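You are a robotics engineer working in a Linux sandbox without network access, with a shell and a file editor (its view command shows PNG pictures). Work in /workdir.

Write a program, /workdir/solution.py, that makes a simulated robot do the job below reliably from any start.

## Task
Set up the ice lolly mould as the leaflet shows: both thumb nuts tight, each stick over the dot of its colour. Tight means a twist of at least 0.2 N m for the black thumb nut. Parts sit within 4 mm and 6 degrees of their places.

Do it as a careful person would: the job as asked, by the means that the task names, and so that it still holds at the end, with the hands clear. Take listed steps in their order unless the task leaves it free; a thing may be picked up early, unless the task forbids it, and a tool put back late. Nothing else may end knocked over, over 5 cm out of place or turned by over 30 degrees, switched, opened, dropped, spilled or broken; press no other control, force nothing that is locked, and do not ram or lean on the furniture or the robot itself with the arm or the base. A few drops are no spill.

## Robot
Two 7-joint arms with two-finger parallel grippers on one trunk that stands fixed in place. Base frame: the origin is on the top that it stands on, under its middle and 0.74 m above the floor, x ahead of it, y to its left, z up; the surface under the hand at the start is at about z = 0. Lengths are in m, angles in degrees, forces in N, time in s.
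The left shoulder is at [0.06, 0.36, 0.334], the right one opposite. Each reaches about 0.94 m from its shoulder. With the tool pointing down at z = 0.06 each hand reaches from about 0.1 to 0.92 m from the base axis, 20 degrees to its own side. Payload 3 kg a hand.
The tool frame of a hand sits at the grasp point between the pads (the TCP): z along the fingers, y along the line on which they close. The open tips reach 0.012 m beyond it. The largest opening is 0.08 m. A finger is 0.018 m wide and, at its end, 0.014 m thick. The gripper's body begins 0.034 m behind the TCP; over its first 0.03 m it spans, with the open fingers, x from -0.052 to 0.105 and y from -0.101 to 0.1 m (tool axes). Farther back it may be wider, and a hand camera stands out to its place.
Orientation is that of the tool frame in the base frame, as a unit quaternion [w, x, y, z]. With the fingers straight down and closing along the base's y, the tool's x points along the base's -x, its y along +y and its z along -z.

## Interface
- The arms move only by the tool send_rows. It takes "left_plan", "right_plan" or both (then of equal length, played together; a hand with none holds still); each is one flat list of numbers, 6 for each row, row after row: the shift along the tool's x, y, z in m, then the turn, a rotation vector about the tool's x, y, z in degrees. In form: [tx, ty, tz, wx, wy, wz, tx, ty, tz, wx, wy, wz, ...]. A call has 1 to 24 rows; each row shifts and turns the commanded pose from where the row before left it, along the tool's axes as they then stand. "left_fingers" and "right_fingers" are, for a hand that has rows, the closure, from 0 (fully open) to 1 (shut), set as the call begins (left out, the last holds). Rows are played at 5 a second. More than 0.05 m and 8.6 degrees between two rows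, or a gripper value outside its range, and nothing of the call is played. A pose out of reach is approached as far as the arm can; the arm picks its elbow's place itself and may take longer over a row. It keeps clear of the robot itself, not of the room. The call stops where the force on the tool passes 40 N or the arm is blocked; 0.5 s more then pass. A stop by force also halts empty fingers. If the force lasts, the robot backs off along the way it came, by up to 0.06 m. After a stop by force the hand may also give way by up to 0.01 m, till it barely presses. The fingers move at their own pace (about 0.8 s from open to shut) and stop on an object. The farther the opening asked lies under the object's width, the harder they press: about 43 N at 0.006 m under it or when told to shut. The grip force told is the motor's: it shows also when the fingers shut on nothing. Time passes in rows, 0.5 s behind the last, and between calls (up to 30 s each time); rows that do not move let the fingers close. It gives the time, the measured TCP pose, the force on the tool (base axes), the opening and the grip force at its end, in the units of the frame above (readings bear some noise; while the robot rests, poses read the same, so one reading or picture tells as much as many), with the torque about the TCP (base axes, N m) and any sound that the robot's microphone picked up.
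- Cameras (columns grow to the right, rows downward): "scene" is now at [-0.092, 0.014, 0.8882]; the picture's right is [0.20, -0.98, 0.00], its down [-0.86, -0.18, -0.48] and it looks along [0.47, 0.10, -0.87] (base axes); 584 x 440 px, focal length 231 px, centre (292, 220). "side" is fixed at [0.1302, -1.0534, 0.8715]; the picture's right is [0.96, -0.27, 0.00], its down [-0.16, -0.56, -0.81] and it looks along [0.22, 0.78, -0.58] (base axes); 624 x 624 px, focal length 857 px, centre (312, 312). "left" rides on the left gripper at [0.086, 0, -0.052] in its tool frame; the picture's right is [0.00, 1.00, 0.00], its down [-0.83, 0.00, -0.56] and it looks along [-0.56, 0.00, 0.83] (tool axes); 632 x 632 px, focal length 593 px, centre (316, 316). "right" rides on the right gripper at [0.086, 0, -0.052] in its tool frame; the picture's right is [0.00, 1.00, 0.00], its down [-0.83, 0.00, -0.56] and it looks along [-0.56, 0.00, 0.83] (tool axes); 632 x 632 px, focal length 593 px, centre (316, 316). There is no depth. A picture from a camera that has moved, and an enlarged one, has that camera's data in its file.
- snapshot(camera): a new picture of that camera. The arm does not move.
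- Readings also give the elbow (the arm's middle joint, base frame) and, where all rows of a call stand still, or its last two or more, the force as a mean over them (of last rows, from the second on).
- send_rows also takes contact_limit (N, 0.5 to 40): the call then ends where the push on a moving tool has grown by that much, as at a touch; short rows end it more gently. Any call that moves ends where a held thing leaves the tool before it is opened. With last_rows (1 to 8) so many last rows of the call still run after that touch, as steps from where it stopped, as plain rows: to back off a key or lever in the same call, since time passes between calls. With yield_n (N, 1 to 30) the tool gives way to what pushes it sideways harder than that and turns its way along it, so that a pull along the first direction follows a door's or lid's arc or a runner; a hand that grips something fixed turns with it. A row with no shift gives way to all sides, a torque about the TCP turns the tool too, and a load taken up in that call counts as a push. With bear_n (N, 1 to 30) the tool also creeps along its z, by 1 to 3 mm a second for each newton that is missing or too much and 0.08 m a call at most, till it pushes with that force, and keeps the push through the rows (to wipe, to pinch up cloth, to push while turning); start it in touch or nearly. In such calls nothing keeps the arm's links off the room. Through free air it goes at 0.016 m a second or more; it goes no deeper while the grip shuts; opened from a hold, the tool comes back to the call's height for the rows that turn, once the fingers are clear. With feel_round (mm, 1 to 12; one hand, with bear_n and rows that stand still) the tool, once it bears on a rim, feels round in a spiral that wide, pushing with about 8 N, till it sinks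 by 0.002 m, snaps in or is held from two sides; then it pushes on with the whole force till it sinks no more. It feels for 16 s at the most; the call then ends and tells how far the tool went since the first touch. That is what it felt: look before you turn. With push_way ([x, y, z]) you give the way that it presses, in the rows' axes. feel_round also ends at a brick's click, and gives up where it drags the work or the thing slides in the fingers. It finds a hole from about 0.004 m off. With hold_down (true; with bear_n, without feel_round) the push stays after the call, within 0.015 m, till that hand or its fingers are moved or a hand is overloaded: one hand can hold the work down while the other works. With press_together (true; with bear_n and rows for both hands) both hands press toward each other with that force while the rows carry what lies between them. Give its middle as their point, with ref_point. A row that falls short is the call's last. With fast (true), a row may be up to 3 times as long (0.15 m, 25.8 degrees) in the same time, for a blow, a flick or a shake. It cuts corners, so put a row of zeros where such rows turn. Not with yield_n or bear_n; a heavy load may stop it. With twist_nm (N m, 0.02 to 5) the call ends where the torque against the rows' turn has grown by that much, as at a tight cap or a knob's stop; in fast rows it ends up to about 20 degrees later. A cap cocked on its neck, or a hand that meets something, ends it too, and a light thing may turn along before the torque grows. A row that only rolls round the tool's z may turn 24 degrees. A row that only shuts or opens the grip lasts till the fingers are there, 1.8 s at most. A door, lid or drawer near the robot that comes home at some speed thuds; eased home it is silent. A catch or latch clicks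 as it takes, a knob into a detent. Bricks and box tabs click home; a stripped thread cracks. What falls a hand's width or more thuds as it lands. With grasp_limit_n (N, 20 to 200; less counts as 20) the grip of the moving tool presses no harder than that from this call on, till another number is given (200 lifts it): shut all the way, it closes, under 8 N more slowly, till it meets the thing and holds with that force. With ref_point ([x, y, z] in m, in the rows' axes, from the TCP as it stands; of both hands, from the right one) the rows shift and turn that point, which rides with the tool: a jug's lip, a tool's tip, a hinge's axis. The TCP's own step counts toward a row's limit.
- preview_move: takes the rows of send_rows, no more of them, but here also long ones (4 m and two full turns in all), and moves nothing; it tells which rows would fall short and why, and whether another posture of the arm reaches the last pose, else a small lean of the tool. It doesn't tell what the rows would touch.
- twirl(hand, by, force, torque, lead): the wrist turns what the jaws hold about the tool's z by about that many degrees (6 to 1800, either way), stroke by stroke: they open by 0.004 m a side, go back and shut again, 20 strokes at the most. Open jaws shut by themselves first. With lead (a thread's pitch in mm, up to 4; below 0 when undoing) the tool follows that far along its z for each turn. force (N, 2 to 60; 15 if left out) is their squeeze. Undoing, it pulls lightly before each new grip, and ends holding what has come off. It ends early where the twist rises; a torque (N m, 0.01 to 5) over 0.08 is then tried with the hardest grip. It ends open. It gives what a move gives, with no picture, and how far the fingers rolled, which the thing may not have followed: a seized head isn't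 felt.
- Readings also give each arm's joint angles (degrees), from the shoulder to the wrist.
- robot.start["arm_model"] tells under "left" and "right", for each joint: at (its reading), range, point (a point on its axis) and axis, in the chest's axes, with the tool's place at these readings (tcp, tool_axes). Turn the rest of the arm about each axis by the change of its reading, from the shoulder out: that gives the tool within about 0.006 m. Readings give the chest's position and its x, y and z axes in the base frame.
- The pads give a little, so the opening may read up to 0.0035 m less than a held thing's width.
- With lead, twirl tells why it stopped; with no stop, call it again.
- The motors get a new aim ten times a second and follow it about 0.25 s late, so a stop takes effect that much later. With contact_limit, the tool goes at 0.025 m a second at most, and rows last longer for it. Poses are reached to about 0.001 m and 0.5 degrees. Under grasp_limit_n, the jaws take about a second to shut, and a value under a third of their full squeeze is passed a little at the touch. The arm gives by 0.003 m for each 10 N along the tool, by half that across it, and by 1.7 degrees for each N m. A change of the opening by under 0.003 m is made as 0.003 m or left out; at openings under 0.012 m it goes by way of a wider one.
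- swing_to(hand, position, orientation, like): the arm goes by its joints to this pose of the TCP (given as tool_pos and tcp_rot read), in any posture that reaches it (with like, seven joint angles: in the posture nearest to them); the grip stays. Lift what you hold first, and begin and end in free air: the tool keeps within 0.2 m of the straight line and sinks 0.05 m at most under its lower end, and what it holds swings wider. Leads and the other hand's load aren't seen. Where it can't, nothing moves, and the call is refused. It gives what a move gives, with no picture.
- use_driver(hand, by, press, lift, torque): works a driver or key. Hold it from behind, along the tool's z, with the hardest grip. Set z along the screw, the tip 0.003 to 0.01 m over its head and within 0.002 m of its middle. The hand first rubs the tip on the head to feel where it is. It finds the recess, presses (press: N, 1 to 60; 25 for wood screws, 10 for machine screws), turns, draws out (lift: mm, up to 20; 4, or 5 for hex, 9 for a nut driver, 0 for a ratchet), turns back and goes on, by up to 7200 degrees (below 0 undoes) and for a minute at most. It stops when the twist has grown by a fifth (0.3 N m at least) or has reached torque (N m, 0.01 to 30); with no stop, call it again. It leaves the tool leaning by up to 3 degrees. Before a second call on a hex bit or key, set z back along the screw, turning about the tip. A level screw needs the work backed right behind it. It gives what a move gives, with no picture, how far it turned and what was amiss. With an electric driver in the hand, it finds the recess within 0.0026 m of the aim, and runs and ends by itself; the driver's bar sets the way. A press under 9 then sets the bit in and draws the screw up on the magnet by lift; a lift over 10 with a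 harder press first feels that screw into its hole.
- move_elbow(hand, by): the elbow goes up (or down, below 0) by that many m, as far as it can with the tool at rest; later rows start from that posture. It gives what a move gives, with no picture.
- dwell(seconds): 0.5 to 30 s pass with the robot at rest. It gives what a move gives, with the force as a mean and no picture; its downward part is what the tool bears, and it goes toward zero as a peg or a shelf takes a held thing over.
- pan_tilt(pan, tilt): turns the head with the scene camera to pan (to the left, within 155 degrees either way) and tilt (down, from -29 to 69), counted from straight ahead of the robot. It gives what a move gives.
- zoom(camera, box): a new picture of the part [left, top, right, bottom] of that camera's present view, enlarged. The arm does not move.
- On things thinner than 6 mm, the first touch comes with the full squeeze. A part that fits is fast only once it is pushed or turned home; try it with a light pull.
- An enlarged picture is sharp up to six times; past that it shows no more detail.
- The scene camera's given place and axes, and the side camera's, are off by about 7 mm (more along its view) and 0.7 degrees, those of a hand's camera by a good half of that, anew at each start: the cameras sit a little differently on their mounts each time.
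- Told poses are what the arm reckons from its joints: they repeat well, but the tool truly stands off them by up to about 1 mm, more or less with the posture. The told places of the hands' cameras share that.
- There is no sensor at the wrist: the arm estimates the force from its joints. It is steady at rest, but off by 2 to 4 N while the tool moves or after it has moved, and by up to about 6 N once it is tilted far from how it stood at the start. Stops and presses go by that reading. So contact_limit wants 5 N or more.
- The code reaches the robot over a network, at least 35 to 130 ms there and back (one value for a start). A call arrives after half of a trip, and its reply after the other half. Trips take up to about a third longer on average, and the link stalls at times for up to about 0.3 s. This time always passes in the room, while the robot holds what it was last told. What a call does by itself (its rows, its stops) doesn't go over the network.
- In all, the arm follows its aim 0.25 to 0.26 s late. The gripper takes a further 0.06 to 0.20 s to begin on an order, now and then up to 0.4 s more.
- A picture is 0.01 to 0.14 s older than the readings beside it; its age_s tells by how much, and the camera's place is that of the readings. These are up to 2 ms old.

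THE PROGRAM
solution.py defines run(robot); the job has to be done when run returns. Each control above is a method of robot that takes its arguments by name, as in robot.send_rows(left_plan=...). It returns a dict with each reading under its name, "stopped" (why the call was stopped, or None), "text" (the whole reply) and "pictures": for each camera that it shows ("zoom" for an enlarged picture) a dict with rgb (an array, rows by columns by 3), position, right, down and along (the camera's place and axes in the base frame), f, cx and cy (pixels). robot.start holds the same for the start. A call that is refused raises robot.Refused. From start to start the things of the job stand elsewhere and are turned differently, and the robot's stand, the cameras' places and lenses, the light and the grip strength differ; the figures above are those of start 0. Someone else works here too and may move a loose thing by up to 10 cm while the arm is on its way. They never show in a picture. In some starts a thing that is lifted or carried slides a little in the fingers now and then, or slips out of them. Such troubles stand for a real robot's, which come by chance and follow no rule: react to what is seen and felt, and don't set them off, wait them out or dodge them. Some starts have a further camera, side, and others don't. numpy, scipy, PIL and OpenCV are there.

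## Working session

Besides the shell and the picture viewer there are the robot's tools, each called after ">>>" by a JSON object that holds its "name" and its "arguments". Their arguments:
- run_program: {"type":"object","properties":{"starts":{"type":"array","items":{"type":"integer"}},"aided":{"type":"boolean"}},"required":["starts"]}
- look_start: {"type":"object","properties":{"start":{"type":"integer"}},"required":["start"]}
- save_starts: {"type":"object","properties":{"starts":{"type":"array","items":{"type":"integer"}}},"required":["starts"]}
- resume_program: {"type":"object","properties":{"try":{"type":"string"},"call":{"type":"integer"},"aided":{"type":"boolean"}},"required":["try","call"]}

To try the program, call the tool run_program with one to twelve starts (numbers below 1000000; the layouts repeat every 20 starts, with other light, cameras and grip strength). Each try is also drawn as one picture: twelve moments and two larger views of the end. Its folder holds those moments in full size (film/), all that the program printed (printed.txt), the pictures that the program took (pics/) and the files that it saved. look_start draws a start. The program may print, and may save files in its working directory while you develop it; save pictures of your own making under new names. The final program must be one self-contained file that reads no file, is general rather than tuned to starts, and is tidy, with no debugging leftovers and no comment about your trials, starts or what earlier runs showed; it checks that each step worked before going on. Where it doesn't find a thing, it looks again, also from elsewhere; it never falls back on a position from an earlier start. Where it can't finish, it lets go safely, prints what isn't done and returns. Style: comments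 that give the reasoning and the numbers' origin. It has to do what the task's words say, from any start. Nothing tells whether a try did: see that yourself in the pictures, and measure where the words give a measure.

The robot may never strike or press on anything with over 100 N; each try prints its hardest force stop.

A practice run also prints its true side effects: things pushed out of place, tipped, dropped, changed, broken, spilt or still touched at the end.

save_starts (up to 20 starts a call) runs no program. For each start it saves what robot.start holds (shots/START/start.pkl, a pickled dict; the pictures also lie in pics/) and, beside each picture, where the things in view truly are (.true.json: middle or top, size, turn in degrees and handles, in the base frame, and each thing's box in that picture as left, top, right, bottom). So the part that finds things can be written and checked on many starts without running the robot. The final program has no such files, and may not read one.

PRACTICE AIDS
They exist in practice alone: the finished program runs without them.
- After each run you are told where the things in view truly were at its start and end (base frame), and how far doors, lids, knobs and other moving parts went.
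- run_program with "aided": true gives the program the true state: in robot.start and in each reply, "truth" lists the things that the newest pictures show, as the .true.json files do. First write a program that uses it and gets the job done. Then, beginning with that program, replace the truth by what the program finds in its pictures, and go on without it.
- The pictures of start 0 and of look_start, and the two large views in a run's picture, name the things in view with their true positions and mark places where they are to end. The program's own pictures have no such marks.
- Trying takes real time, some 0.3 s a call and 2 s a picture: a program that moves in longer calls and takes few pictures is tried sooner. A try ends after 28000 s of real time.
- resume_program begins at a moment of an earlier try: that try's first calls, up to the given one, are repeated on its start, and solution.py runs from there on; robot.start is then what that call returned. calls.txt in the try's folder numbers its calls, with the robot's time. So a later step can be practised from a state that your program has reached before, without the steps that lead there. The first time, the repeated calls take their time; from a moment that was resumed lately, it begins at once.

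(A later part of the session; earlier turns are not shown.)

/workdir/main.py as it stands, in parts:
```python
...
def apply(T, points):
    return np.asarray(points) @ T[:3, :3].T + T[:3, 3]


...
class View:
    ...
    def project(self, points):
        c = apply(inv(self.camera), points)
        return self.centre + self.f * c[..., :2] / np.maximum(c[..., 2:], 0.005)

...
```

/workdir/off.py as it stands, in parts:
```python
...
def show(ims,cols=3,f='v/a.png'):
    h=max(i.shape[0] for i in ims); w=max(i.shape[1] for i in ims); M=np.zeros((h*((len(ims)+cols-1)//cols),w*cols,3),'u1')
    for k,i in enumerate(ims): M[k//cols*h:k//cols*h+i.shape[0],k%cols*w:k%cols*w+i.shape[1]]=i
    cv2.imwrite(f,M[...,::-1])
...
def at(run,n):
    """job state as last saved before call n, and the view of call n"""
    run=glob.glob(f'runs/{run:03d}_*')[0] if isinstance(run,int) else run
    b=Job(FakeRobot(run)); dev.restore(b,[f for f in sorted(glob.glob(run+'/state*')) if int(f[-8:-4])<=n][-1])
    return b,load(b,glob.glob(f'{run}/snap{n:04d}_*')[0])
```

>>> {"name": "run_program", "arguments": {"starts": [21,23,25,26,27,31], "aided": true}}

```text
start 21: the program ran to its end; ended at 1174 s after 606 calls; force stops 0; side effects: none; picture: runs/019_start21/film.png
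truly, at the start (base frame, m): lolly mould frame middle [0.281, -0.211, 0.056], turned -88.0 degrees; lolly mould cup middle [0.122, -0.101, 0.041], turned 158.0 degrees; lolly stick middle [0.34, -0.494, 0.055], turned -78.0 degrees; lolly mould cup middle [0.127, 0.231, 0.041], turned -61.0 degrees; lolly stick middle [0.407, -0.419, 0.055], turned -78.0 degrees; lolly mould cup middle [0.407, -0.252, 0.041], turned 86.0 degrees; lolly stick middle [0.352, -0.552, 0.055], turned -78.0 degrees; lolly mould cup middle [0.524, 0.299, 0.041], turned 100.0 degrees; lolly stick middle [0.419, -0.478, 0.055], turned -78.0 degrees; lolly mould cup middle [0.141, 0.056, 0.041], turned -129.0 degrees; lolly stick middle [0.431, -0.536, 0.055], turned -78.0 degrees; lolly mould cup middle [0.312, 0.335, 0.041], turned 28.0 degrees; lolly stick middle [0.328, -0.435, 0.055], turned -78.0 degrees; stick guide bar middle [0.345, -0.618, 0.034], turned 12.0 degrees; black thumb nut middle [0.228, -0.468, 0.028], turned -78.0 degrees; black thumb nut middle [0.244, -0.547, 0.028], turned -78.0 degrees
truly, at the end (base frame, m): lolly mould frame middle [0.28, -0.21, 0.056], turned -89.0 degrees; lolly mould cup middle [0.28, -0.264, 0.05], turned -89.0 degrees; lolly stick middle [0.281, -0.228, 0.09], turned -89.0 degrees; lolly mould cup middle [0.278, -0.156, 0.05], turned 91.0 degrees; lolly stick middle [0.279, -0.155, 0.09], turned -89.0 degrees; lolly mould cup middle [0.279, -0.192, 0.05], turned 91.0 degrees; lolly stick middle [0.279, -0.191, 0.09], turned -89.0 degrees; lolly mould cup middle [0.28, -0.228, 0.05], turned 91.0 degrees; lolly stick middle [0.279, -0.12, 0.09], turned -89.0 degrees; lolly mould cup middle [0.281, -0.3, 0.05], turned -89.0 degrees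; lolly stick middle [0.281, -0.263, 0.09], turned -89.0 degrees; lolly mould cup middle [0.278, -0.12, 0.05], turned -88.0 degrees; lolly stick middle [0.281, -0.299, 0.09], turned -89.0 degrees; stick guide bar middle [0.28, -0.21, 0.095], turned 91.0 degrees; black thumb nut middle [0.277, -0.084, 0.107], turned -120.0 degrees; black thumb nut middle [0.282, -0.336, 0.107], turned 24.0 degrees
The mould is set up, and both nuts are tight.

start 23: the program ran to its end; ended at 926 s after 507 calls; force stops 0; side effects: none; picture: runs/019_start23/film.png
truly, at the start (base frame, m): lolly mould frame middle [0.22, 0.016, 0.056], turned 16.0 degrees; lolly mould cup middle [0.33, 0.531, 0.041], turned 74.0 degrees; lolly stick middle [0.335, -0.237, 0.055], turned -84.0 degrees; lolly mould cup middle [0.285, 0.33, 0.045], turned -90.0 degrees; lolly stick middle [0.408, -0.169, 0.055], turned -84.0 degrees; lolly mould cup middle [0.438, -0.046, 0.041], turned -154.0 degrees; lolly stick middle [0.341, -0.296, 0.055], turned -84.0 degrees; lolly mould cup middle [0.224, 0.158, 0.041], turned -101.0 degrees; lolly stick middle [0.415, -0.228, 0.055], turned -84.0 degrees; lolly mould cup middle [0.405, 0.33, 0.045], turned -90.0 degrees; lolly stick middle [0.421, -0.288, 0.055], turned -84.0 degrees; lolly mould cup middle [0.458, 0.023, 0.041], turned -110.0 degrees; lolly stick middle [0.329, -0.177, 0.055], turned -84.0 degrees; stick guide bar middle [0.328, -0.361, 0.034], turned 6.0 degrees; black thumb nut middle [0.226, -0.201, 0.028], turned -84.0 degrees; black thumb nut middle [0.234, -0.28, 0.028], turned -84.0 degrees
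truly, at the end (base frame, m): lolly mould frame middle [0.22, 0.018, 0.056], turned 16.0 degrees; lolly mould cup middle [0.272, 0.033, 0.05], turned 17.0 degrees; lolly stick middle [0.335, -0.237, 0.055], turned -84.0 degrees; lolly mould cup middle [0.133, -0.008, 0.05], turned 16.0 degrees; lolly stick middle [0.408, -0.169, 0.055], turned -84.0 degrees; lolly mould cup middle [0.306, 0.043, 0.05], turned 16.0 degrees; lolly stick middle [0.341, -0.296, 0.055], turned -84.0 degrees; lolly mould cup middle [0.237, 0.023, 0.05], turned -164.0 degrees; lolly stick middle [0.415, -0.228, 0.055], turned -84.0 degrees; lolly mould cup middle [0.168, 0.003, 0.05], turned 16.0 degrees; lolly stick middle [0.421, -0.288, 0.055], turned -84.0 degrees; lolly mould cup middle [0.203, 0.012, 0.05], turned 16.0 degrees; lolly stick middle [0.329, -0.177, 0.055], turned -84.0 degrees; stick guide bar middle [0.22, 0.017, 0.095], turned -164.0 degrees; black thumb nut middle [0.099, -0.018, 0.114], turned -126.0 degrees; black thumb nut middle [0.341, 0.054, 0.107], turned -146.0 degrees
Trouble: the thumb nut is not to be seen in its place.
Trouble: no loose thumb nut was found.
Trouble: no loose thumb nut was found.
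Trouble: no loose thumb nut was found.
Trouble: no loose thumb nut was found.
Trouble: no loose thumb nut was found.
Trouble: no loose thumb nut was found.
Trouble: no loose thumb nut was found.
Not done: a thumb nut is not in its place; a pink stick is not in its place; a pink stick is not in its place; a yellow stick is not in its place; a yellow stick is not in its place; a green stick is not in its place; a green stick is not in its place.

start 25: the program ran to its end; ended at 1479 s after 752 calls; force stops 0; side effects: none; picture: runs/019_start25/film.png
truly, at the start (base frame, m): lolly mould frame middle [0.201, 0.149, 0.056], turned -172.0 degrees; lolly mould cup middle [0.263, 0.37, 0.041], turned 160.0 degrees; lolly stick middle [0.312, -0.087, 0.055], turned -89.0 degrees; lolly mould cup middle [0.307, 0.528, 0.045], turned -90.0 degrees; lolly stick middle [0.391, -0.025, 0.055], turned -89.0 degrees; lolly mould cup middle [0.466, 0.212, 0.041], turned -124.0 degrees; lolly stick middle [0.314, -0.147, 0.055], turned -89.0 degrees; lolly mould cup middle [0.154, 0.486, 0.041], turned 105.0 degrees; lolly stick middle [0.392, -0.085, 0.055], turned -89.0 degrees; lolly mould cup middle [0.356, 0.332, 0.041], turned -120.0 degrees; lolly stick middle [0.394, -0.145, 0.055], turned -89.0 degrees; lolly mould cup middle [0.321, 0.687, 0.041], turned -168.0 degrees; lolly stick middle [0.311, -0.027, 0.055], turned -89.0 degrees; stick guide bar middle [0.295, -0.21, 0.034], turned 1.0 degrees; black thumb nut middle [0.207, -0.042, 0.028], turned -89.0 degrees; black thumb nut middle [0.208, -0.122, 0.028], turned -89.0 degrees
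truly, at the end (base frame, m): lolly mould frame middle [0.201, 0.148, 0.056], turned -172.0 degrees; lolly mould cup middle [0.146, 0.141, 0.05], turned -172.0 degrees; lolly stick middle [0.183, 0.146, 0.09], turned 8.0 degrees; lolly mould cup middle [0.289, 0.159, 0.05], turned -172.0 degrees; lolly stick middle [0.112, 0.137, 0.09], turned 8.0 degrees; lolly mould cup middle [0.218, 0.15, 0.05], turned -172.0 degrees; lolly stick middle [0.19, 0.21, 0.047], turned -174.0 degrees; lolly mould cup middle [0.111, 0.135, 0.05], turned 8.0 degrees; lolly stick middle [0.29, 0.159, 0.09], turned 8.0 degrees; lolly mould cup middle [0.182, 0.146, 0.05], turned 8.0 degrees; lolly stick middle [0.264, 0.219, 0.008], turned -178.0 degrees; lolly mould cup middle [0.254, 0.155, 0.05], turned -172.0 degrees; lolly stick middle [0.254, 0.155, 0.09], turned 8.0 degrees; stick guide bar middle [0.201, 0.148, 0.095], turned 8.0 degrees; black thumb nut middle [0.076, 0.131, 0.107], turned 149.0 degrees; black thumb nut middle [0.325, 0.165, 0.107], turned -75.0 degrees
Trouble: the green stick is not to be seen in its place.
Trouble: no loose green stick was found.
Trouble: the green stick does not go in.
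Trouble: the green stick is not to be seen in its place.
Trouble: no loose green stick was found.
Trouble: no loose green stick was found.
Trouble: no loose green stick was found.
Trouble: no loose green stick was found.
Not done: a green stick is not in its place; a green stick is not in its place.

start 26: the program ran to its end; ended at 1125 s after 648 calls; force stops 0; side effects: none; picture: runs/019_start26/film.png
truly, at the start (base frame, m): lolly mould frame middle [0.35, 0.23, 0.056], turned -90.0 degrees; lolly mould cup middle [0.528, 0.547, 0.041], turned -78.0 degrees; lolly stick middle [0.331, -0.063, 0.055], turned -100.0 degrees; lolly mould cup middle [0.399, 0.74, 0.041], turned -69.0 degrees; lolly stick middle [0.42, -0.017, 0.055], turned -100.0 degrees; lolly stick middle [0.321, -0.122, 0.055], turned -100.0 degrees; lolly mould cup middle [0.153, 0.69, 0.041], turned -56.0 degrees; lolly stick middle [0.41, -0.076, 0.055], turned -100.0 degrees; lolly mould cup middle [0.222, 0.2, 0.041], turned 46.0 degrees; lolly stick middle [0.4, -0.135, 0.055], turned -100.0 degrees; lolly mould cup middle [0.477, 0.202, 0.041], turned -22.0 degrees; lolly stick middle [0.341, -0.004, 0.055], turned -100.0 degrees; stick guide bar middle [0.291, -0.18, 0.034], turned -10.0 degrees; black thumb nut middle [0.236, 0.002, 0.028], turned -100.0 degrees; black thumb nut middle [0.222, -0.077, 0.028], turned -100.0 degrees; lolly leaflet middle [0.629, 0.225, 0.133], turned -90.0 degrees
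truly, at the end (base frame, m): lolly mould frame middle [0.349, 0.231, 0.056], turned -90.0 degrees; lolly mould cup middle [0.349, 0.212, 0.05], turned 90.0 degrees; lolly stick middle [0.35, 0.32, 0.09], turned 90.0 degrees; lolly mould cup middle [0.348, 0.14, 0.05], turned 90.0 degrees; lolly stick middle [0.35, 0.284, 0.09], turned -90.0 degrees; lolly mould cup middle [0.349, 0.32, 0.05], turned -90.0 degrees; lolly stick middle [0.349, 0.176, 0.09], turned -90.0 degrees; lolly mould cup middle [0.348, 0.176, 0.05], turned 90.0 degrees; lolly stick middle [0.35, 0.212, 0.09], turned -91.0 degrees; lolly mould cup middle [0.349, 0.285, 0.05], turned 90.0 degrees; lolly stick middle [0.349, 0.248, 0.09], turned 89.0 degrees; lolly mould cup middle [0.349, 0.249, 0.05], turned -90.0 degrees; lolly stick middle [0.349, 0.14, 0.09], turned -90.0 degrees; stick guide bar middle [0.349, 0.23, 0.095], turned 90.0 degrees; black thumb nut middle [0.348, 0.105, 0.107], turned -87.0 degrees; black thumb nut middle [0.35, 0.357, 0.107], turned 39.0 degrees
Trouble: the thumb nut is not where it was.
Trouble: no loose green stick was found.
The mould is set up, and both nuts are tight.

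start 27: the program ran to its end; ended at 1052 s after 583 calls; force stops 0; side effects: none; picture: runs/019_start27/film.png
truly, at the start (base frame, m): lolly mould frame middle [0.297, 0.0, 0.056], turned -93.0 degrees; lolly mould cup middle [0.15, 0.147, 0.041], turned -176.0 degrees; lolly stick middle [0.37, -0.268, 0.055], turned -89.0 degrees; lolly mould cup middle [0.16, 0.046, 0.041], turned -25.0 degrees; lolly stick middle [0.449, -0.207, 0.055], turned -89.0 degrees; lolly mould cup middle [0.472, 0.004, 0.041], turned -3.0 degrees; lolly stick middle [0.371, -0.328, 0.055], turned -89.0 degrees; lolly mould cup middle [0.468, 0.522, 0.041], turned 36.0 degrees; lolly stick middle [0.45, -0.267, 0.055], turned -89.0 degrees; lolly mould cup middle [0.509, 0.289, 0.041], turned -169.0 degrees; lolly stick middle [0.451, -0.327, 0.055], turned -89.0 degrees; lolly mould cup middle [0.441, -0.072, 0.041], turned 7.0 degrees; lolly stick middle [0.369, -0.208, 0.055], turned -89.0 degrees; stick guide bar middle [0.352, -0.391, 0.034], turned 1.0 degrees; black thumb nut middle [0.265, -0.222, 0.028], turned -89.0 degrees; black thumb nut middle [0.266, -0.302, 0.028], turned -89.0 degrees
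truly, at the end (base frame, m): lolly mould frame middle [0.296, 0.001, 0.056], turned -93.0 degrees; lolly mould cup middle [0.301, 0.09, 0.05], turned -93.0 degrees; lolly stick middle [0.295, -0.017, 0.09], turned -94.0 degrees; lolly mould cup middle [0.293, -0.054, 0.05], turned -93.0 degrees; lolly stick middle [0.298, 0.055, 0.09], turned -93.0 degrees; lolly mould cup middle [0.294, -0.018, 0.05], turned -93.0 degrees; lolly stick middle [0.296, 0.019, 0.09], turned -94.0 degrees; lolly mould cup middle [0.29, -0.09, 0.05], turned -94.0 degrees; lolly stick middle [0.302, 0.091, 0.09], turned -93.0 degrees; lolly mould cup middle [0.299, 0.054, 0.05], turned 87.0 degrees; lolly stick middle [0.293, -0.053, 0.09], turned -92.0 degrees; lolly mould cup middle [0.297, 0.018, 0.05], turned -93.0 degrees; lolly stick middle [0.291, -0.089, 0.09], turned -93.0 degrees; stick guide bar middle [0.296, 0.001, 0.095], turned 86.0 degrees; black thumb nut middle [0.303, 0.126, 0.107], turned 50.0 degrees; black thumb nut middle [0.288, -0.125, 0.107], turned -133.0 degrees
The mould is set up, and both nuts are tight.

start 31: the program ran to its end; ended at 2047 s after 1082 calls; force stops 0; side effects: none; picture: runs/019_start31/film.png
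truly, at the start (base frame, m): lolly mould frame middle [0.262, -0.105, 0.056], turned -149.0 degrees; lolly mould cup middle [0.094, 0.103, 0.041], turned 73.0 degrees; lolly stick middle [0.345, -0.382, 0.055], turned -85.0 degrees; lolly mould cup middle [0.146, 0.222, 0.041], turned -40.0 degrees; lolly stick middle [0.419, -0.315, 0.055], turned -85.0 degrees; lolly mould cup middle [0.377, 0.065, 0.041], turned 177.0 degrees; lolly stick middle [0.35, -0.441, 0.055], turned -85.0 degrees; lolly mould cup middle [0.548, 0.319, 0.041], turned 20.0 degrees; lolly stick middle [0.425, -0.375, 0.055], turned -85.0 degrees; lolly mould cup middle [0.237, 0.44, 0.041], turned -58.0 degrees; lolly stick middle [0.43, -0.435, 0.055], turned -85.0 degrees; lolly mould cup middle [0.382, 0.423, 0.041], turned 158.0 degrees; lolly stick middle [0.34, -0.322, 0.055], turned -85.0 degrees; stick guide bar middle [0.335, -0.506, 0.034], turned 5.0 degrees; black thumb nut middle [0.236, -0.344, 0.028], turned -85.0 degrees; black thumb nut middle [0.243, -0.423, 0.028], turned -85.0 degrees
truly, at the end (base frame, m): lolly mould frame middle [0.268, -0.092, 0.056], turned -146.0 degrees; lolly mould cup middle [0.312, -0.062, 0.05], turned -145.0 degrees; lolly stick middle [0.253, -0.102, 0.09], turned 35.0 degrees; lolly mould cup middle [0.283, -0.082, 0.05], turned 34.0 degrees; lolly stick middle [0.312, -0.062, 0.09], turned 34.0 degrees; lolly mould cup middle [0.342, -0.042, 0.05], turned -146.0 degrees; lolly stick middle [0.104, 0.06, 0.014], turned 36.0 degrees; lolly mould cup middle [0.194, -0.143, 0.05], turned -146.0 degrees; lolly stick middle [0.342, -0.042, 0.09], turned 35.0 degrees; lolly mould cup middle [0.224, -0.123, 0.05], turned 34.0 degrees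; lolly stick middle [0.283, -0.082, 0.09], turned 34.0 degrees; lolly mould cup middle [0.253, -0.102, 0.05], turned 34.0 degrees; lolly stick middle [0.193, -0.142, 0.09], turned 34.0 degrees; stick guide bar middle [0.268, -0.092, 0.095], turned 34.0 degrees; black thumb nut middle [0.164, -0.163, 0.107], turned -119.0 degrees; black thumb nut middle [0.372, -0.021, 0.107], turned 163.0 degrees
Trouble: the right arm has no clear way.
Trouble: the cup is not where it was.
Trouble: the right arm fell short: None.
Trouble: the fingers met something on the way to the guide bar.
Trouble: no loose guide bar was found.
Trouble: the left arm has no clear way.
Trouble: the thumb nut did not get tight: it turns too hard, or the strokes slip, at about 0.29 N m.
Trouble: the thumb nut is not where it was.
Trouble: no loose yellow stick was found.
Trouble: no loose green stick was found.
Trouble: no loose green stick was found.
Trouble: the green stick is not where it was.
Trouble: no loose green stick was found.
Trouble: no loose green stick was found.
Trouble: the green stick is not to be seen in its place.
Trouble: no loose green stick was found.
Trouble: no loose green stick was found.
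Trouble: no loose green stick was found.
Trouble: no loose green stick was found.
Not done: a green stick is not in its place.
```

```bash
cd /workdir
./tr 019
```

```text
== runs/019_start21
== runs/019_start23
1 #350 [PLAN thumb nut left 0.0 3.0 0 0 0] the thumb nut is not to be seen in its place
7 #372 [] no loose thumb nut was found
== runs/019_start25
1 #536 [PLAN green stick right 0.0 0.0 0 0 3] the green stick is not to be seen in its place
1 #558 [] no loose green stick was found
1 #620 [PLAN green stick right 1.2 0.8 -10 0 1] the green stick does not go in
1 #661 [PLAN green stick right 0 1.0 -10 0 3] the green stick is not to be seen in its place
4 #683 [] no loose green stick was found
== runs/019_start26
1 #281 [PLAN thumb nut left 0.1 0.0 0 0 0] the thumb nut is not where it was
1 #587 [PLAN green stick right 0.7 0.0 0 0 1] no loose green stick was found
== runs/019_start27
== runs/019_start31
1 #178 [PLAN cup right 2.4 0.1 0 0 4] the right arm has no clear way
1 #199 [PLAN cup right 1.5 2.2 -20 0 1] the cup is not where it was
1 #230 [PLAN cup right 5.1 2.2 -20 0 1] the right arm fell short: None
1 #290 [PLAN guide bar right 1.4 1.1 15 0 0] the fingers met something on the way to the guide bar
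1 #312 [] no loose guide bar was found
1 #378 [PLAN thumb nut left 3.9 0.0 0 0 1] the left arm has no clear way
1 #467 [TIGHTEN left 3.3 150 [ 55.   6.  -3. 136.   1.  38. -36.]] the thumb nut did not get tight: it turns too hard, or the strokes slip, at about 0.29 N m
1 #545 [PLAN thumb nut left 2.3 0.0 0 0 0] the thumb nut is not where it was
1 #719 [PLAN yellow stick left 0.7 0.1 0 0 0] no loose yellow stick was found
1 #777 [PLAN yellow stick right 0.8 0.0 0 0 4] no loose green stick was found
1 #794 [] no loose green stick was found
1 #848 [PLAN green stick right 1.5 3.2 20 0 1] the green stick is not where it was
2 #871 [] no loose green stick was found
1 #963 [PLAN green stick right 1.5 3.2 20 0 1] the green stick is not to be seen in its place
4 #985 [] no loose green stick was found
```

```bash
cd /workdir && export W=170; ./ln 019_start23 334 351; echo; ./ln 019_start25 514 537; echo; ./ln 019_start31 946 964
```

```text
#334 632.0 rows l {'contact_limit': 8} p[0.2248 -0.2007 0.0343] F[-0.6 -0.3 1.5] g0.0415/0.2 q[71 35 2 118 -3 27 -75]
#335 633.8 rows l {'lim': 200 'fingers': 1.0} p[0.2248 -0.2007 0.0345] F[-0.5 -0.4 1.6] g0.0247/29.1 q[71 35 2 118 -3 27 -76]
#336 635.0 rows l  p[0.2247 -0.2006 0.0642] F[-0.3 -0.3 0.0] g0.0247/29.2 q[70 31 3 119 -3 30 -75]
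#337 636.4 rows l  p[0.2252 -0.1998 0.1645] F[0.9 -0.4 -1.1] g0.0247/28.5 q[71 19 2 120 -1 41 -76]
#338 639.2 swing_to l  p[0.158 -0.0175 0.1848] F[0.9 -1.9 1.1] g0.0247/28.5 q[135 -24 -64 155 -34 41 -94]
#339 640.4 rows l  p[0.0985 -0.0172 0.1646] F[0.4 -0.4 0.0] g0.0247/28.6 q[140 -19 -61 158 -30 35 -88]
#340 641.2 rows l  p[0.0982 -0.0168 0.1643] F[0.0 -0.5 0.0] g0.0247/29.1 q[140 -19 -61 158 -30 35 -88]
held thumb nut [-0.  0. -0.] [ 0. -0. -0.] 0.0
base guide bar (219.0 18.2 99.0 y16.2 t0.0) (219.8 17.8 99.6 y17.0 t0.1) 0.89
base frame (219.8 17.8 0.0 y17.0 t0.0) (219.4 18.3 -0.2 y17.0 t0.1) 0.91
miss [ 1.02  1.94 36.49]
#342 642.6 rows l  p[0.0997 -0.0189 0.1279] F[-1.6 -0.2 2.4] g0.0247/29.1 q[148 -8 -68 159 -18 25 -96]
#343 643.4 rows l  p[0.0997 -0.0189 0.128] F[-1.5 -0.2 2.4] g0.0247/29.1 q[148 -8 -68 159 -18 25 -96]
held thumb nut [-0.7 -0.4 -0.1] [-0.1 -0.4  0. ] 0.28
base guide bar (219.4 18.3 99.0 y17.0 t0.0) (219.7 17.8 99.5 y17.0 t0.1) 0.85
base frame (219.7 17.8 0.0 y17.0 t0.0) (219.5 18.3 -0.1 y17.0 t0.1) 0.91
miss [0.39 0.43 0.2 ]
#345 645.4 rows l {'contact_limit': 6} p[0.0989 -0.0184 0.1212] F[-2.9 1.3 3.1] g0.0247/29.4 q[148 -5 -66 160 -11 23 -101] !! stopped in row 5 (left hand)
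entry False 4.0
lowered (-0.4 -0.3 0.0 y0.0 t0.2)
#346 646.4 rows l {'lim': 200 'fingers': 0.562} p[0.0989 -0.0184 0.1212] F[-1.0 -0.8 2.1] g0.0346/0.1 q[148 -5 -66 160 -11 23 -101]
#347 647.6 rows l  p[0.0994 -0.0194 0.1521] F[-0.9 0.4 -0.3] g0.0346/0.0 q[138 -14 -59 159 -24 31 -92]
#348 648.4 rows l  p[0.0989 -0.0175 0.1654] F[-0.7 0.6 -0.8] g0.0346/0.0 q[136 -17 -56 159 -26 34 -91]
#349 649.2 rows l  p[0.0984 -0.0175 0.1655] F[-0.7 0.7 -0.6] g0.0346/0.0 q[136 -17 -56 159 -26 34 -91]
base guide bar (219.5 18.3 99.0 y17.0 t0.0) (219.8 18.3 99.4 y16.9 t0.0) 0.89
base frame (219.8 18.3 0.0 y16.9 t0.0) (219.5 18.6 -0.3 y16.9 t0.1) 0.93
sits thumb nut 0.16
TROUBLE the thumb nut is not to be seen in its place
#351 650.6 rows l  p[0.1579 -0.0171 0.186] F[-2.4 -0.4 -0.1] g0.0346/0.1 q[131 -22 -60 156 -30 40 -97]

held green stick [-0.3 -0.3  1. ] [ 0.3 -2.2  1.8] 0.93
base guide bar (201.3 147.3 99.0 y7.6 t0.0) (200.9 147.1 99.1 y7.5 t0.0) 0.91
miss [ 0.21  4.08 47.06]
#515 1125.7 rows r  p[0.2187 0.1494 0.1966] F[1.5 0.2 2.8] g0.0061/25.3 q[56 10 17 128 -5 45 -23]
#516 1126.5 rows r  p[0.2187 0.1492 0.1968] F[1.5 0.2 2.8] g0.0061/24.5 q[56 9 17 128 -5 45 -23]
base guide bar (200.9 147.1 99.0 y7.5 t0.0) (201.0 147.0 99.6 y7.5 t0.1) 0.88
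miss [0.11 0.71 0.76]
#518 1127.5 rows r  p[0.2189 0.1489 0.198] F[1.7 -0.1 2.6] g0.0061/25.2 q[56 10 17 128 -5 45 -23]
#519 1128.3 rows r  p[0.2189 0.149 0.198] F[1.7 0.0 2.7] g0.0061/24.4 q[56 10 17 128 -5 45 -23]
base guide bar (201.0 147.0 99.0 y7.5 t0.0) (200.9 147.0 99.3 y7.6 t0.1) 0.89
miss [0.55 0.28 0.77]
#521 1129.3 rows r  p[0.2181 0.1489 0.197] F[2.4 0.2 2.7] g0.0061/24.9 q[56 10 17 128 -5 45 -23]
#522 1130.1 rows r  p[0.2181 0.1489 0.197] F[2.3 0.2 2.7] g0.0061/24.9 q[56 10 17 128 -5 45 -23]
base guide bar (200.9 147.0 99.0 y7.6 t0.0) (201.1 147.0 99.8 y7.5 t0.0) 0.87
miss [0.5  0.32 0.78]
#524 1131.1 rows r  p[0.2189 0.1493 0.1978] F[2.3 0.5 2.1] g0.0061/24.7 q[56 9 17 128 -4 45 -23]
#525 1131.9 rows r  p[0.2189 0.1492 0.1978] F[2.3 0.5 2.3] g0.0061/25.4 q[56 9 17 128 -4 45 -23]
base guide bar (201.1 147.0 99.0 y7.5 t0.0) (201.0 147.0 99.7 y7.5 t0.0) 0.88
miss [0.07 0.74 0.22]
#527 1132.9 rows r  p[0.2189 0.1492 0.1978] F[2.4 0.9 1.9] g0.0061/24.8 q[56 10 17 128 -5 45 -23]
#528 1133.7 rows r  p[0.2188 0.1493 0.1977] F[2.4 0.8 1.8] g0.0061/24.7 q[56 10 17 128 -5 45 -23]
base guide bar (201.0 147.0 99.0 y7.5 t0.0) (201.0 147.0 99.7 y7.5 t0.0) 0.88
miss [0.35 0.1  0.05]
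#530 1135.8 rows r {'contact_limit': 6} p[0.2188 0.1497 0.1914] F[1.6 0.5 2.8] g0.0061/25.3 q[56 10 17 128 -5 44 -23] !! stopped in row 7 (right hand)
entry False 3.3
#531 1136.9 rows r {'contact_limit': 6} p[0.2187 0.1493 0.1913] F[2.0 0.7 3.1] g0.0061/24.7 q[56 10 17 128 -5 44 -23] !! stopped in row 2 (right hand)
lowered (0.1 0.4 57.6 y-0.0 t0.3)
#532 1138.0 rows r {'lim': 200 'fingers': 0.812} p[0.2187 0.1493 0.1912] F[1.9 0.6 2.8] g0.015/0.0 q[56 10 17 128 -5 44 -23] !! heard: thud
#533 1139.2 rows r  p[0.2182 0.1487 0.2214] F[2.1 0.7 1.0] g0.015/0.0 q[56 7 17 127 -4 48 -24]
#534 1140.0 rows r  p[0.2191 0.1496 0.2441] F[1.4 0.3 0.6] g0.015/0.0 q[55 4 18 128 -2 49 -24]
#535 1140.8 rows r  p[0.219 0.1498 0.2439] F[1.3 0.2 0.6] g0.015/0.0 q[55 4 18 128 -2 49 -24]
base guide bar (201.0 147.0 99.0 y7.5 t0.0) (200.6 147.2 99.1 y7.5 t0.0) 0.91
sits green stick 0
TROUBLE the green stick is not to be seen in its place
#537 1144.1 swing_to r  p[0.5889 -0.3437 0.3451] F[1.9 0.7 1.5] g0.015/0.1 q[35 -5 -31 122 -7 62 -1]

#946 1882.5 rows r {'contact_limit': 6} p[0.2218 -0.1196 0.1933] F[1.0 1.6 1.2] g0.006/26.6 q[82 -25 -17 165 -32 59 -34] !! stopped in row 5 (right hand)
entry False 2.9
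#947 1883.5 rows r  p[0.2216 -0.1198 0.2087] F[0.2 0.9 -0.8] g0.006/27.4 q[82 -28 -16 164 -31 62 -35]
#948 1884.4 rows r  p[0.215 -0.1109 0.247] F[-0.2 -0.3 0.1] g0.006/26.8 q[83 -34 -16 162 -28 66 -39]
#949 1885.2 rows r  p[0.2152 -0.1112 0.2466] F[-0.2 -0.2 0.3] g0.006/27.2 q[83 -34 -16 162 -28 66 -39]
held green stick [ 0.2 -0.1  0.5] [-0.3 -0.9  0.5] 0.92
base guide bar (267.9 -91.6 99.0 y34.3 t0.0) (268.0 -91.8 98.8 y34.2 t0.0) 0.75
miss [12.8  17.51 47.75]
#951 1886.7 rows r  p[0.2229 -0.1213 0.1997] F[1.6 1.6 0.1] g0.006/26.8 q[81 -26 -15 164 -32 60 -35]
#952 1887.4 rows r  p[0.2226 -0.1213 0.1997] F[1.6 1.4 -0.4] g0.006/27.4 q[81 -26 -15 164 -32 60 -35]
base guide bar (268.0 -91.8 99.0 y34.2 t0.0) (267.9 -91.6 99.1 y34.2 t0.1) 0.85
miss [0.2  0.38 0.05]
#954 1888.2 rows r  p[0.2226 -0.1213 0.1997] F[1.6 1.4 -0.3] g0.006/27.0 q[81 -26 -15 164 -32 60 -35]
#955 1889.0 rows r  p[0.2226 -0.1213 0.1996] F[1.7 1.4 -0.3] g0.006/27.2 q[81 -26 -15 164 -32 60 -35]
base guide bar (267.9 -91.6 99.0 y34.2 t0.0) (267.9 -91.6 99.0 y34.2 t0.1) 0.85
miss [0.21 0.39 0.09]
#957 1890.8 rows r {'contact_limit': 6} p[0.2227 -0.1211 0.1933] F[0.8 1.0 2.4] g0.006/27.0 q[81 -25 -15 165 -32 59 -34] !! stopped in row 6 (right hand)
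entry False 3.4
#958 1891.8 rows r {'contact_limit': 6} p[0.2228 -0.1211 0.1933] F[-0.4 0.2 3.0] g0.006/27.0 q[81 -25 -15 165 -32 59 -35] !! stopped in row 2 (right hand)
lowered (0.4 -0.2 57.6 y-0.0 t0.3)
#959 1892.7 rows r {'lim': 200 'fingers': 0.812} p[0.2227 -0.1211 0.1932] F[-0.1 0.2 1.6] g0.015/0.0 q[81 -25 -15 165 -32 59 -34] !! heard: thud
#960 1893.8 rows r  p[0.2227 -0.1216 0.2231] F[-0.2 0.0 -0.2] g0.015/0.2 q[81 -30 -14 163 -31 65 -36]
#961 1894.6 rows r  p[0.2151 -0.11 0.2467] F[0.4 0.4 1.0] g0.015/0.0 q[82 -34 -15 162 -27 66 -40]
#962 1895.3 rows r  p[0.2149 -0.1107 0.2463] F[0.1 0.1 1.4] g0.015/0.1 q[82 -34 -15 162 -27 66 -40]
base guide bar (267.9 -91.6 99.0 y34.2 t0.0) (267.1 -91.5 97.7 y34.5 t0.0) 0.92
sits green stick 0
TROUBLE the green stick is not to be seen in its place
#964 1898.0 swing_to r  p[0.4634 -0.3777 0.2801] F[-1.0 0.9 -1.4] g0.015/0.1 q[53 -23 -52 139 -19 70 -21]
```

```bash
cd /workdir && for d in runs/019_start{21,25,26,27,31}; do echo == $d; grep -E '^(PLAN .* stick|held .* stick|entry|lowered|TROUBLE|sits .* stick)' $d/log.txt | awk '/^PLAN/{on=1; printf "\n%s %s %s:",$2,$4,$7;next} on&&/^held/{sub(/held [a-z]* stick /,""); gsub(/ +/," "); printf " %s",$0} on&&/^entry/{printf " E%s %s",$2,$3} on&&/^TROUBLE/{printf " T"}'; echo; done
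```

```text
== runs/019_start21

pink right 10: [ 1.6 0.3 -0.8] [ 0.1 -1.9 -0.1] 1.0 ETrue 8.1
pink right 30: [ 0.5 0.3 -0.6] [ 0.1 -0.9 -0. ] 1.0 ETrue 7.2
yellow right 10: [ 2. 0.3 -0.9] [ 0.1 -1.9 -0.1] 1.0 ETrue 7.9
yellow right 25: [ 1.4 0.3 -0.5] [ 0.1 -0.9 -0.1] 1.0 ETrue 8.5
green right 20: [0.6 0.3 0.2] [ 0.2 -1.4 -0.1] 0.97 ETrue 7.5
green right 25: [-0.2 0.3 0.3] [ 0.2 -0.6 -0. ] 1.0 ETrue 7.8
== runs/019_start25

pink right 0: [ 0.3 -0.3 -0.2] [ 0.1 -1.9 0.7] 0.98 ETrue 8.0
pink right 0: [-0.2 -0.3 0.3] [ 0.1 -1.9 0.7] 0.97 ETrue 7.0
yellow right 0: [ 1.2 -0.2 -0.6] [ 0.1 -2. 0.3] 0.98 ETrue 7.9
yellow right 0: [ 0.9 -0.3 -0.7] [ 0.1 -1.8 0.4] 0.99 ETrue 7.7
green right 0: [-0.3 -0.3 1. ] [ 0.3 -2.2 1.8] 0.93 EFalse 3.3 T T
green right -10: [-0.8 -0.3 1.4] [ 0.5 -1.2 1.6] 0.89 EFalse 1.7 [-0.8 -0. 0.9] [0.1 0.4 0.6] 0.88 EFalse 2.2 [-0.4 -0. 0.5] [-0. 0.3 -0.1] 0.89 EFalse 2.9 T
green right -10: [-0.6 -0.1 0.5] [0.1 0.9 0.6] 0.79 EFalse 3.9 T T T T T
== runs/019_start26

pink right 0: [ 0.7 -0.1 -0.1] [-0.1 -2.4 0.1] 1.0 ETrue 7.7
pink right 0: [ 0.7 -0.1 0.3] [-0. -2.8 0.1] 1.0 ETrue 8.2
yellow right 0: [ 1.5 -0.1 -0.1] [-0.1 -2.3 0.1] 1.0 ETrue 7.9
yellow left 0: [ 1.1 -0.1 -0.4] [-0.1 -2.2 -0. ] 0.97 ETrue 8.7
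green right 0: [ 0.8 -0.1 0.1] [-0. -2.4 -0.1] 1.0 ETrue 8.9 T
green right 10: [-0.4 -0.1 0.9] [-0. -1.7 0.1] 1.0 ETrue 7.7
== runs/019_start27

pink left 0: [ 0.9 -0.3 0. ] [-0.2 -2. -0.4] 1.0 ETrue 7.5
pink right 0: [0.7 0.2 0. ] [ 0.2 -2.1 0. ] 0.97 ETrue 7.9
yellow left 0: [ 1.4 -0.3 0. ] [-0.2 -2.3 -0.1] 1.0 ETrue 7.7
yellow left 0: [ 0.9 -0.3 -0.2] [-0.1 -2. -0.1] 1.0 EFalse 4.5
green right 0: [-0.2 0.2 0.8] [ 0.1 -1.6 0.9] 1.0 EFalse 2.6 [-0.3 -0. 0.3] [-0. -0.5 -0. ] 1.0 ETrue 7.7
green left 0: [ 1. -0.3 0.1] [-0.2 -2.7 -0.7] 1.0 ETrue 7.4
== runs/019_start31

pink right 0: [ 0.6 -0.2 0.7] [-0.2 -1.8 0. ] 0.98 ETrue 8.1
pink left 10: [ 0.5 -0.9 0.1] [-0.1 -1.7 0.4] 0.87 ETrue 7.1
yellow left 0: [ 1.5 -0.7 -0.5] [ 0.1 -2.1 -0.2] 1.0 ETrue 8.4 T
yellow right 0: [ 1.1 -0.1 0.1] [-0.1 -1.8 0.2] 0.97 ETrue 8.2 T T
green right 0: [ 0.1 -0.1 1. ] [-0.1 -2.3 0.1] 0.96 ETrue 8.3
green right 20: T T T
green right 20: [ 0.4 -0.2 1.5] [-0.2 -2.8 0.1] 0.93 EFalse 2.2 [0.4 0.2 0.6] [ 0.6 -1.4 -1.1] 0.91 EFalse 2.9 [ 0.2 -0.1 0.5] [-0.3 -0.9 0.5] 0.92 EFalse 3.4 T T T T T
```

```bash
cd /workdir && export OMP_NUM_THREADS=1 && W=150 ./ln 019_start25 502 514 | grep -v "^#" ; cat > t1.py <<'E'
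from off import *
ims=[]
for run,ns in [('019_start25',(514,529)),('019_start31',(950,956)),('019_start23',(344,350))]:
    for n in ns:
        b,v=at('runs/'+run,n)
        c=v.project(apply(v.tool,(0,0,.06 if '23' not in run else .03)))
        x,y=int(c[0]),int(np.clip(c[1],160,632-160))
        ims.append(cv2.resize(v.raw[y-160:y+160,x-100:x+100],None,fx=3,fy=3,interpolation=cv2.INTER_CUBIC)[::-1,::-1])
show(ims[:3],3); show(ims[3:],3,'v/b.png')
E
python3 t1.py
```

```text
see green stick (393.7 -145.8 107.1 y-89.0 t1.8) (392.2 -148.8 106.5 y-91.0 t3.5) 0.78 True
see green stick (392.2 -148.8 106.5 y-91.0 t3.5) (394.7 -148.4 104.7 y-89.8 t3.0) 0.87 True
held green stick [-0.3 -0.3  1. ] [ 0.3 -2.2  1.8] 0.93
base guide bar (201.3 147.3 99.0 y7.6 t0.0) (200.9 147.1 99.1 y7.5 t0.0) 0.91
miss [ 0.21  4.08 47.06]
```

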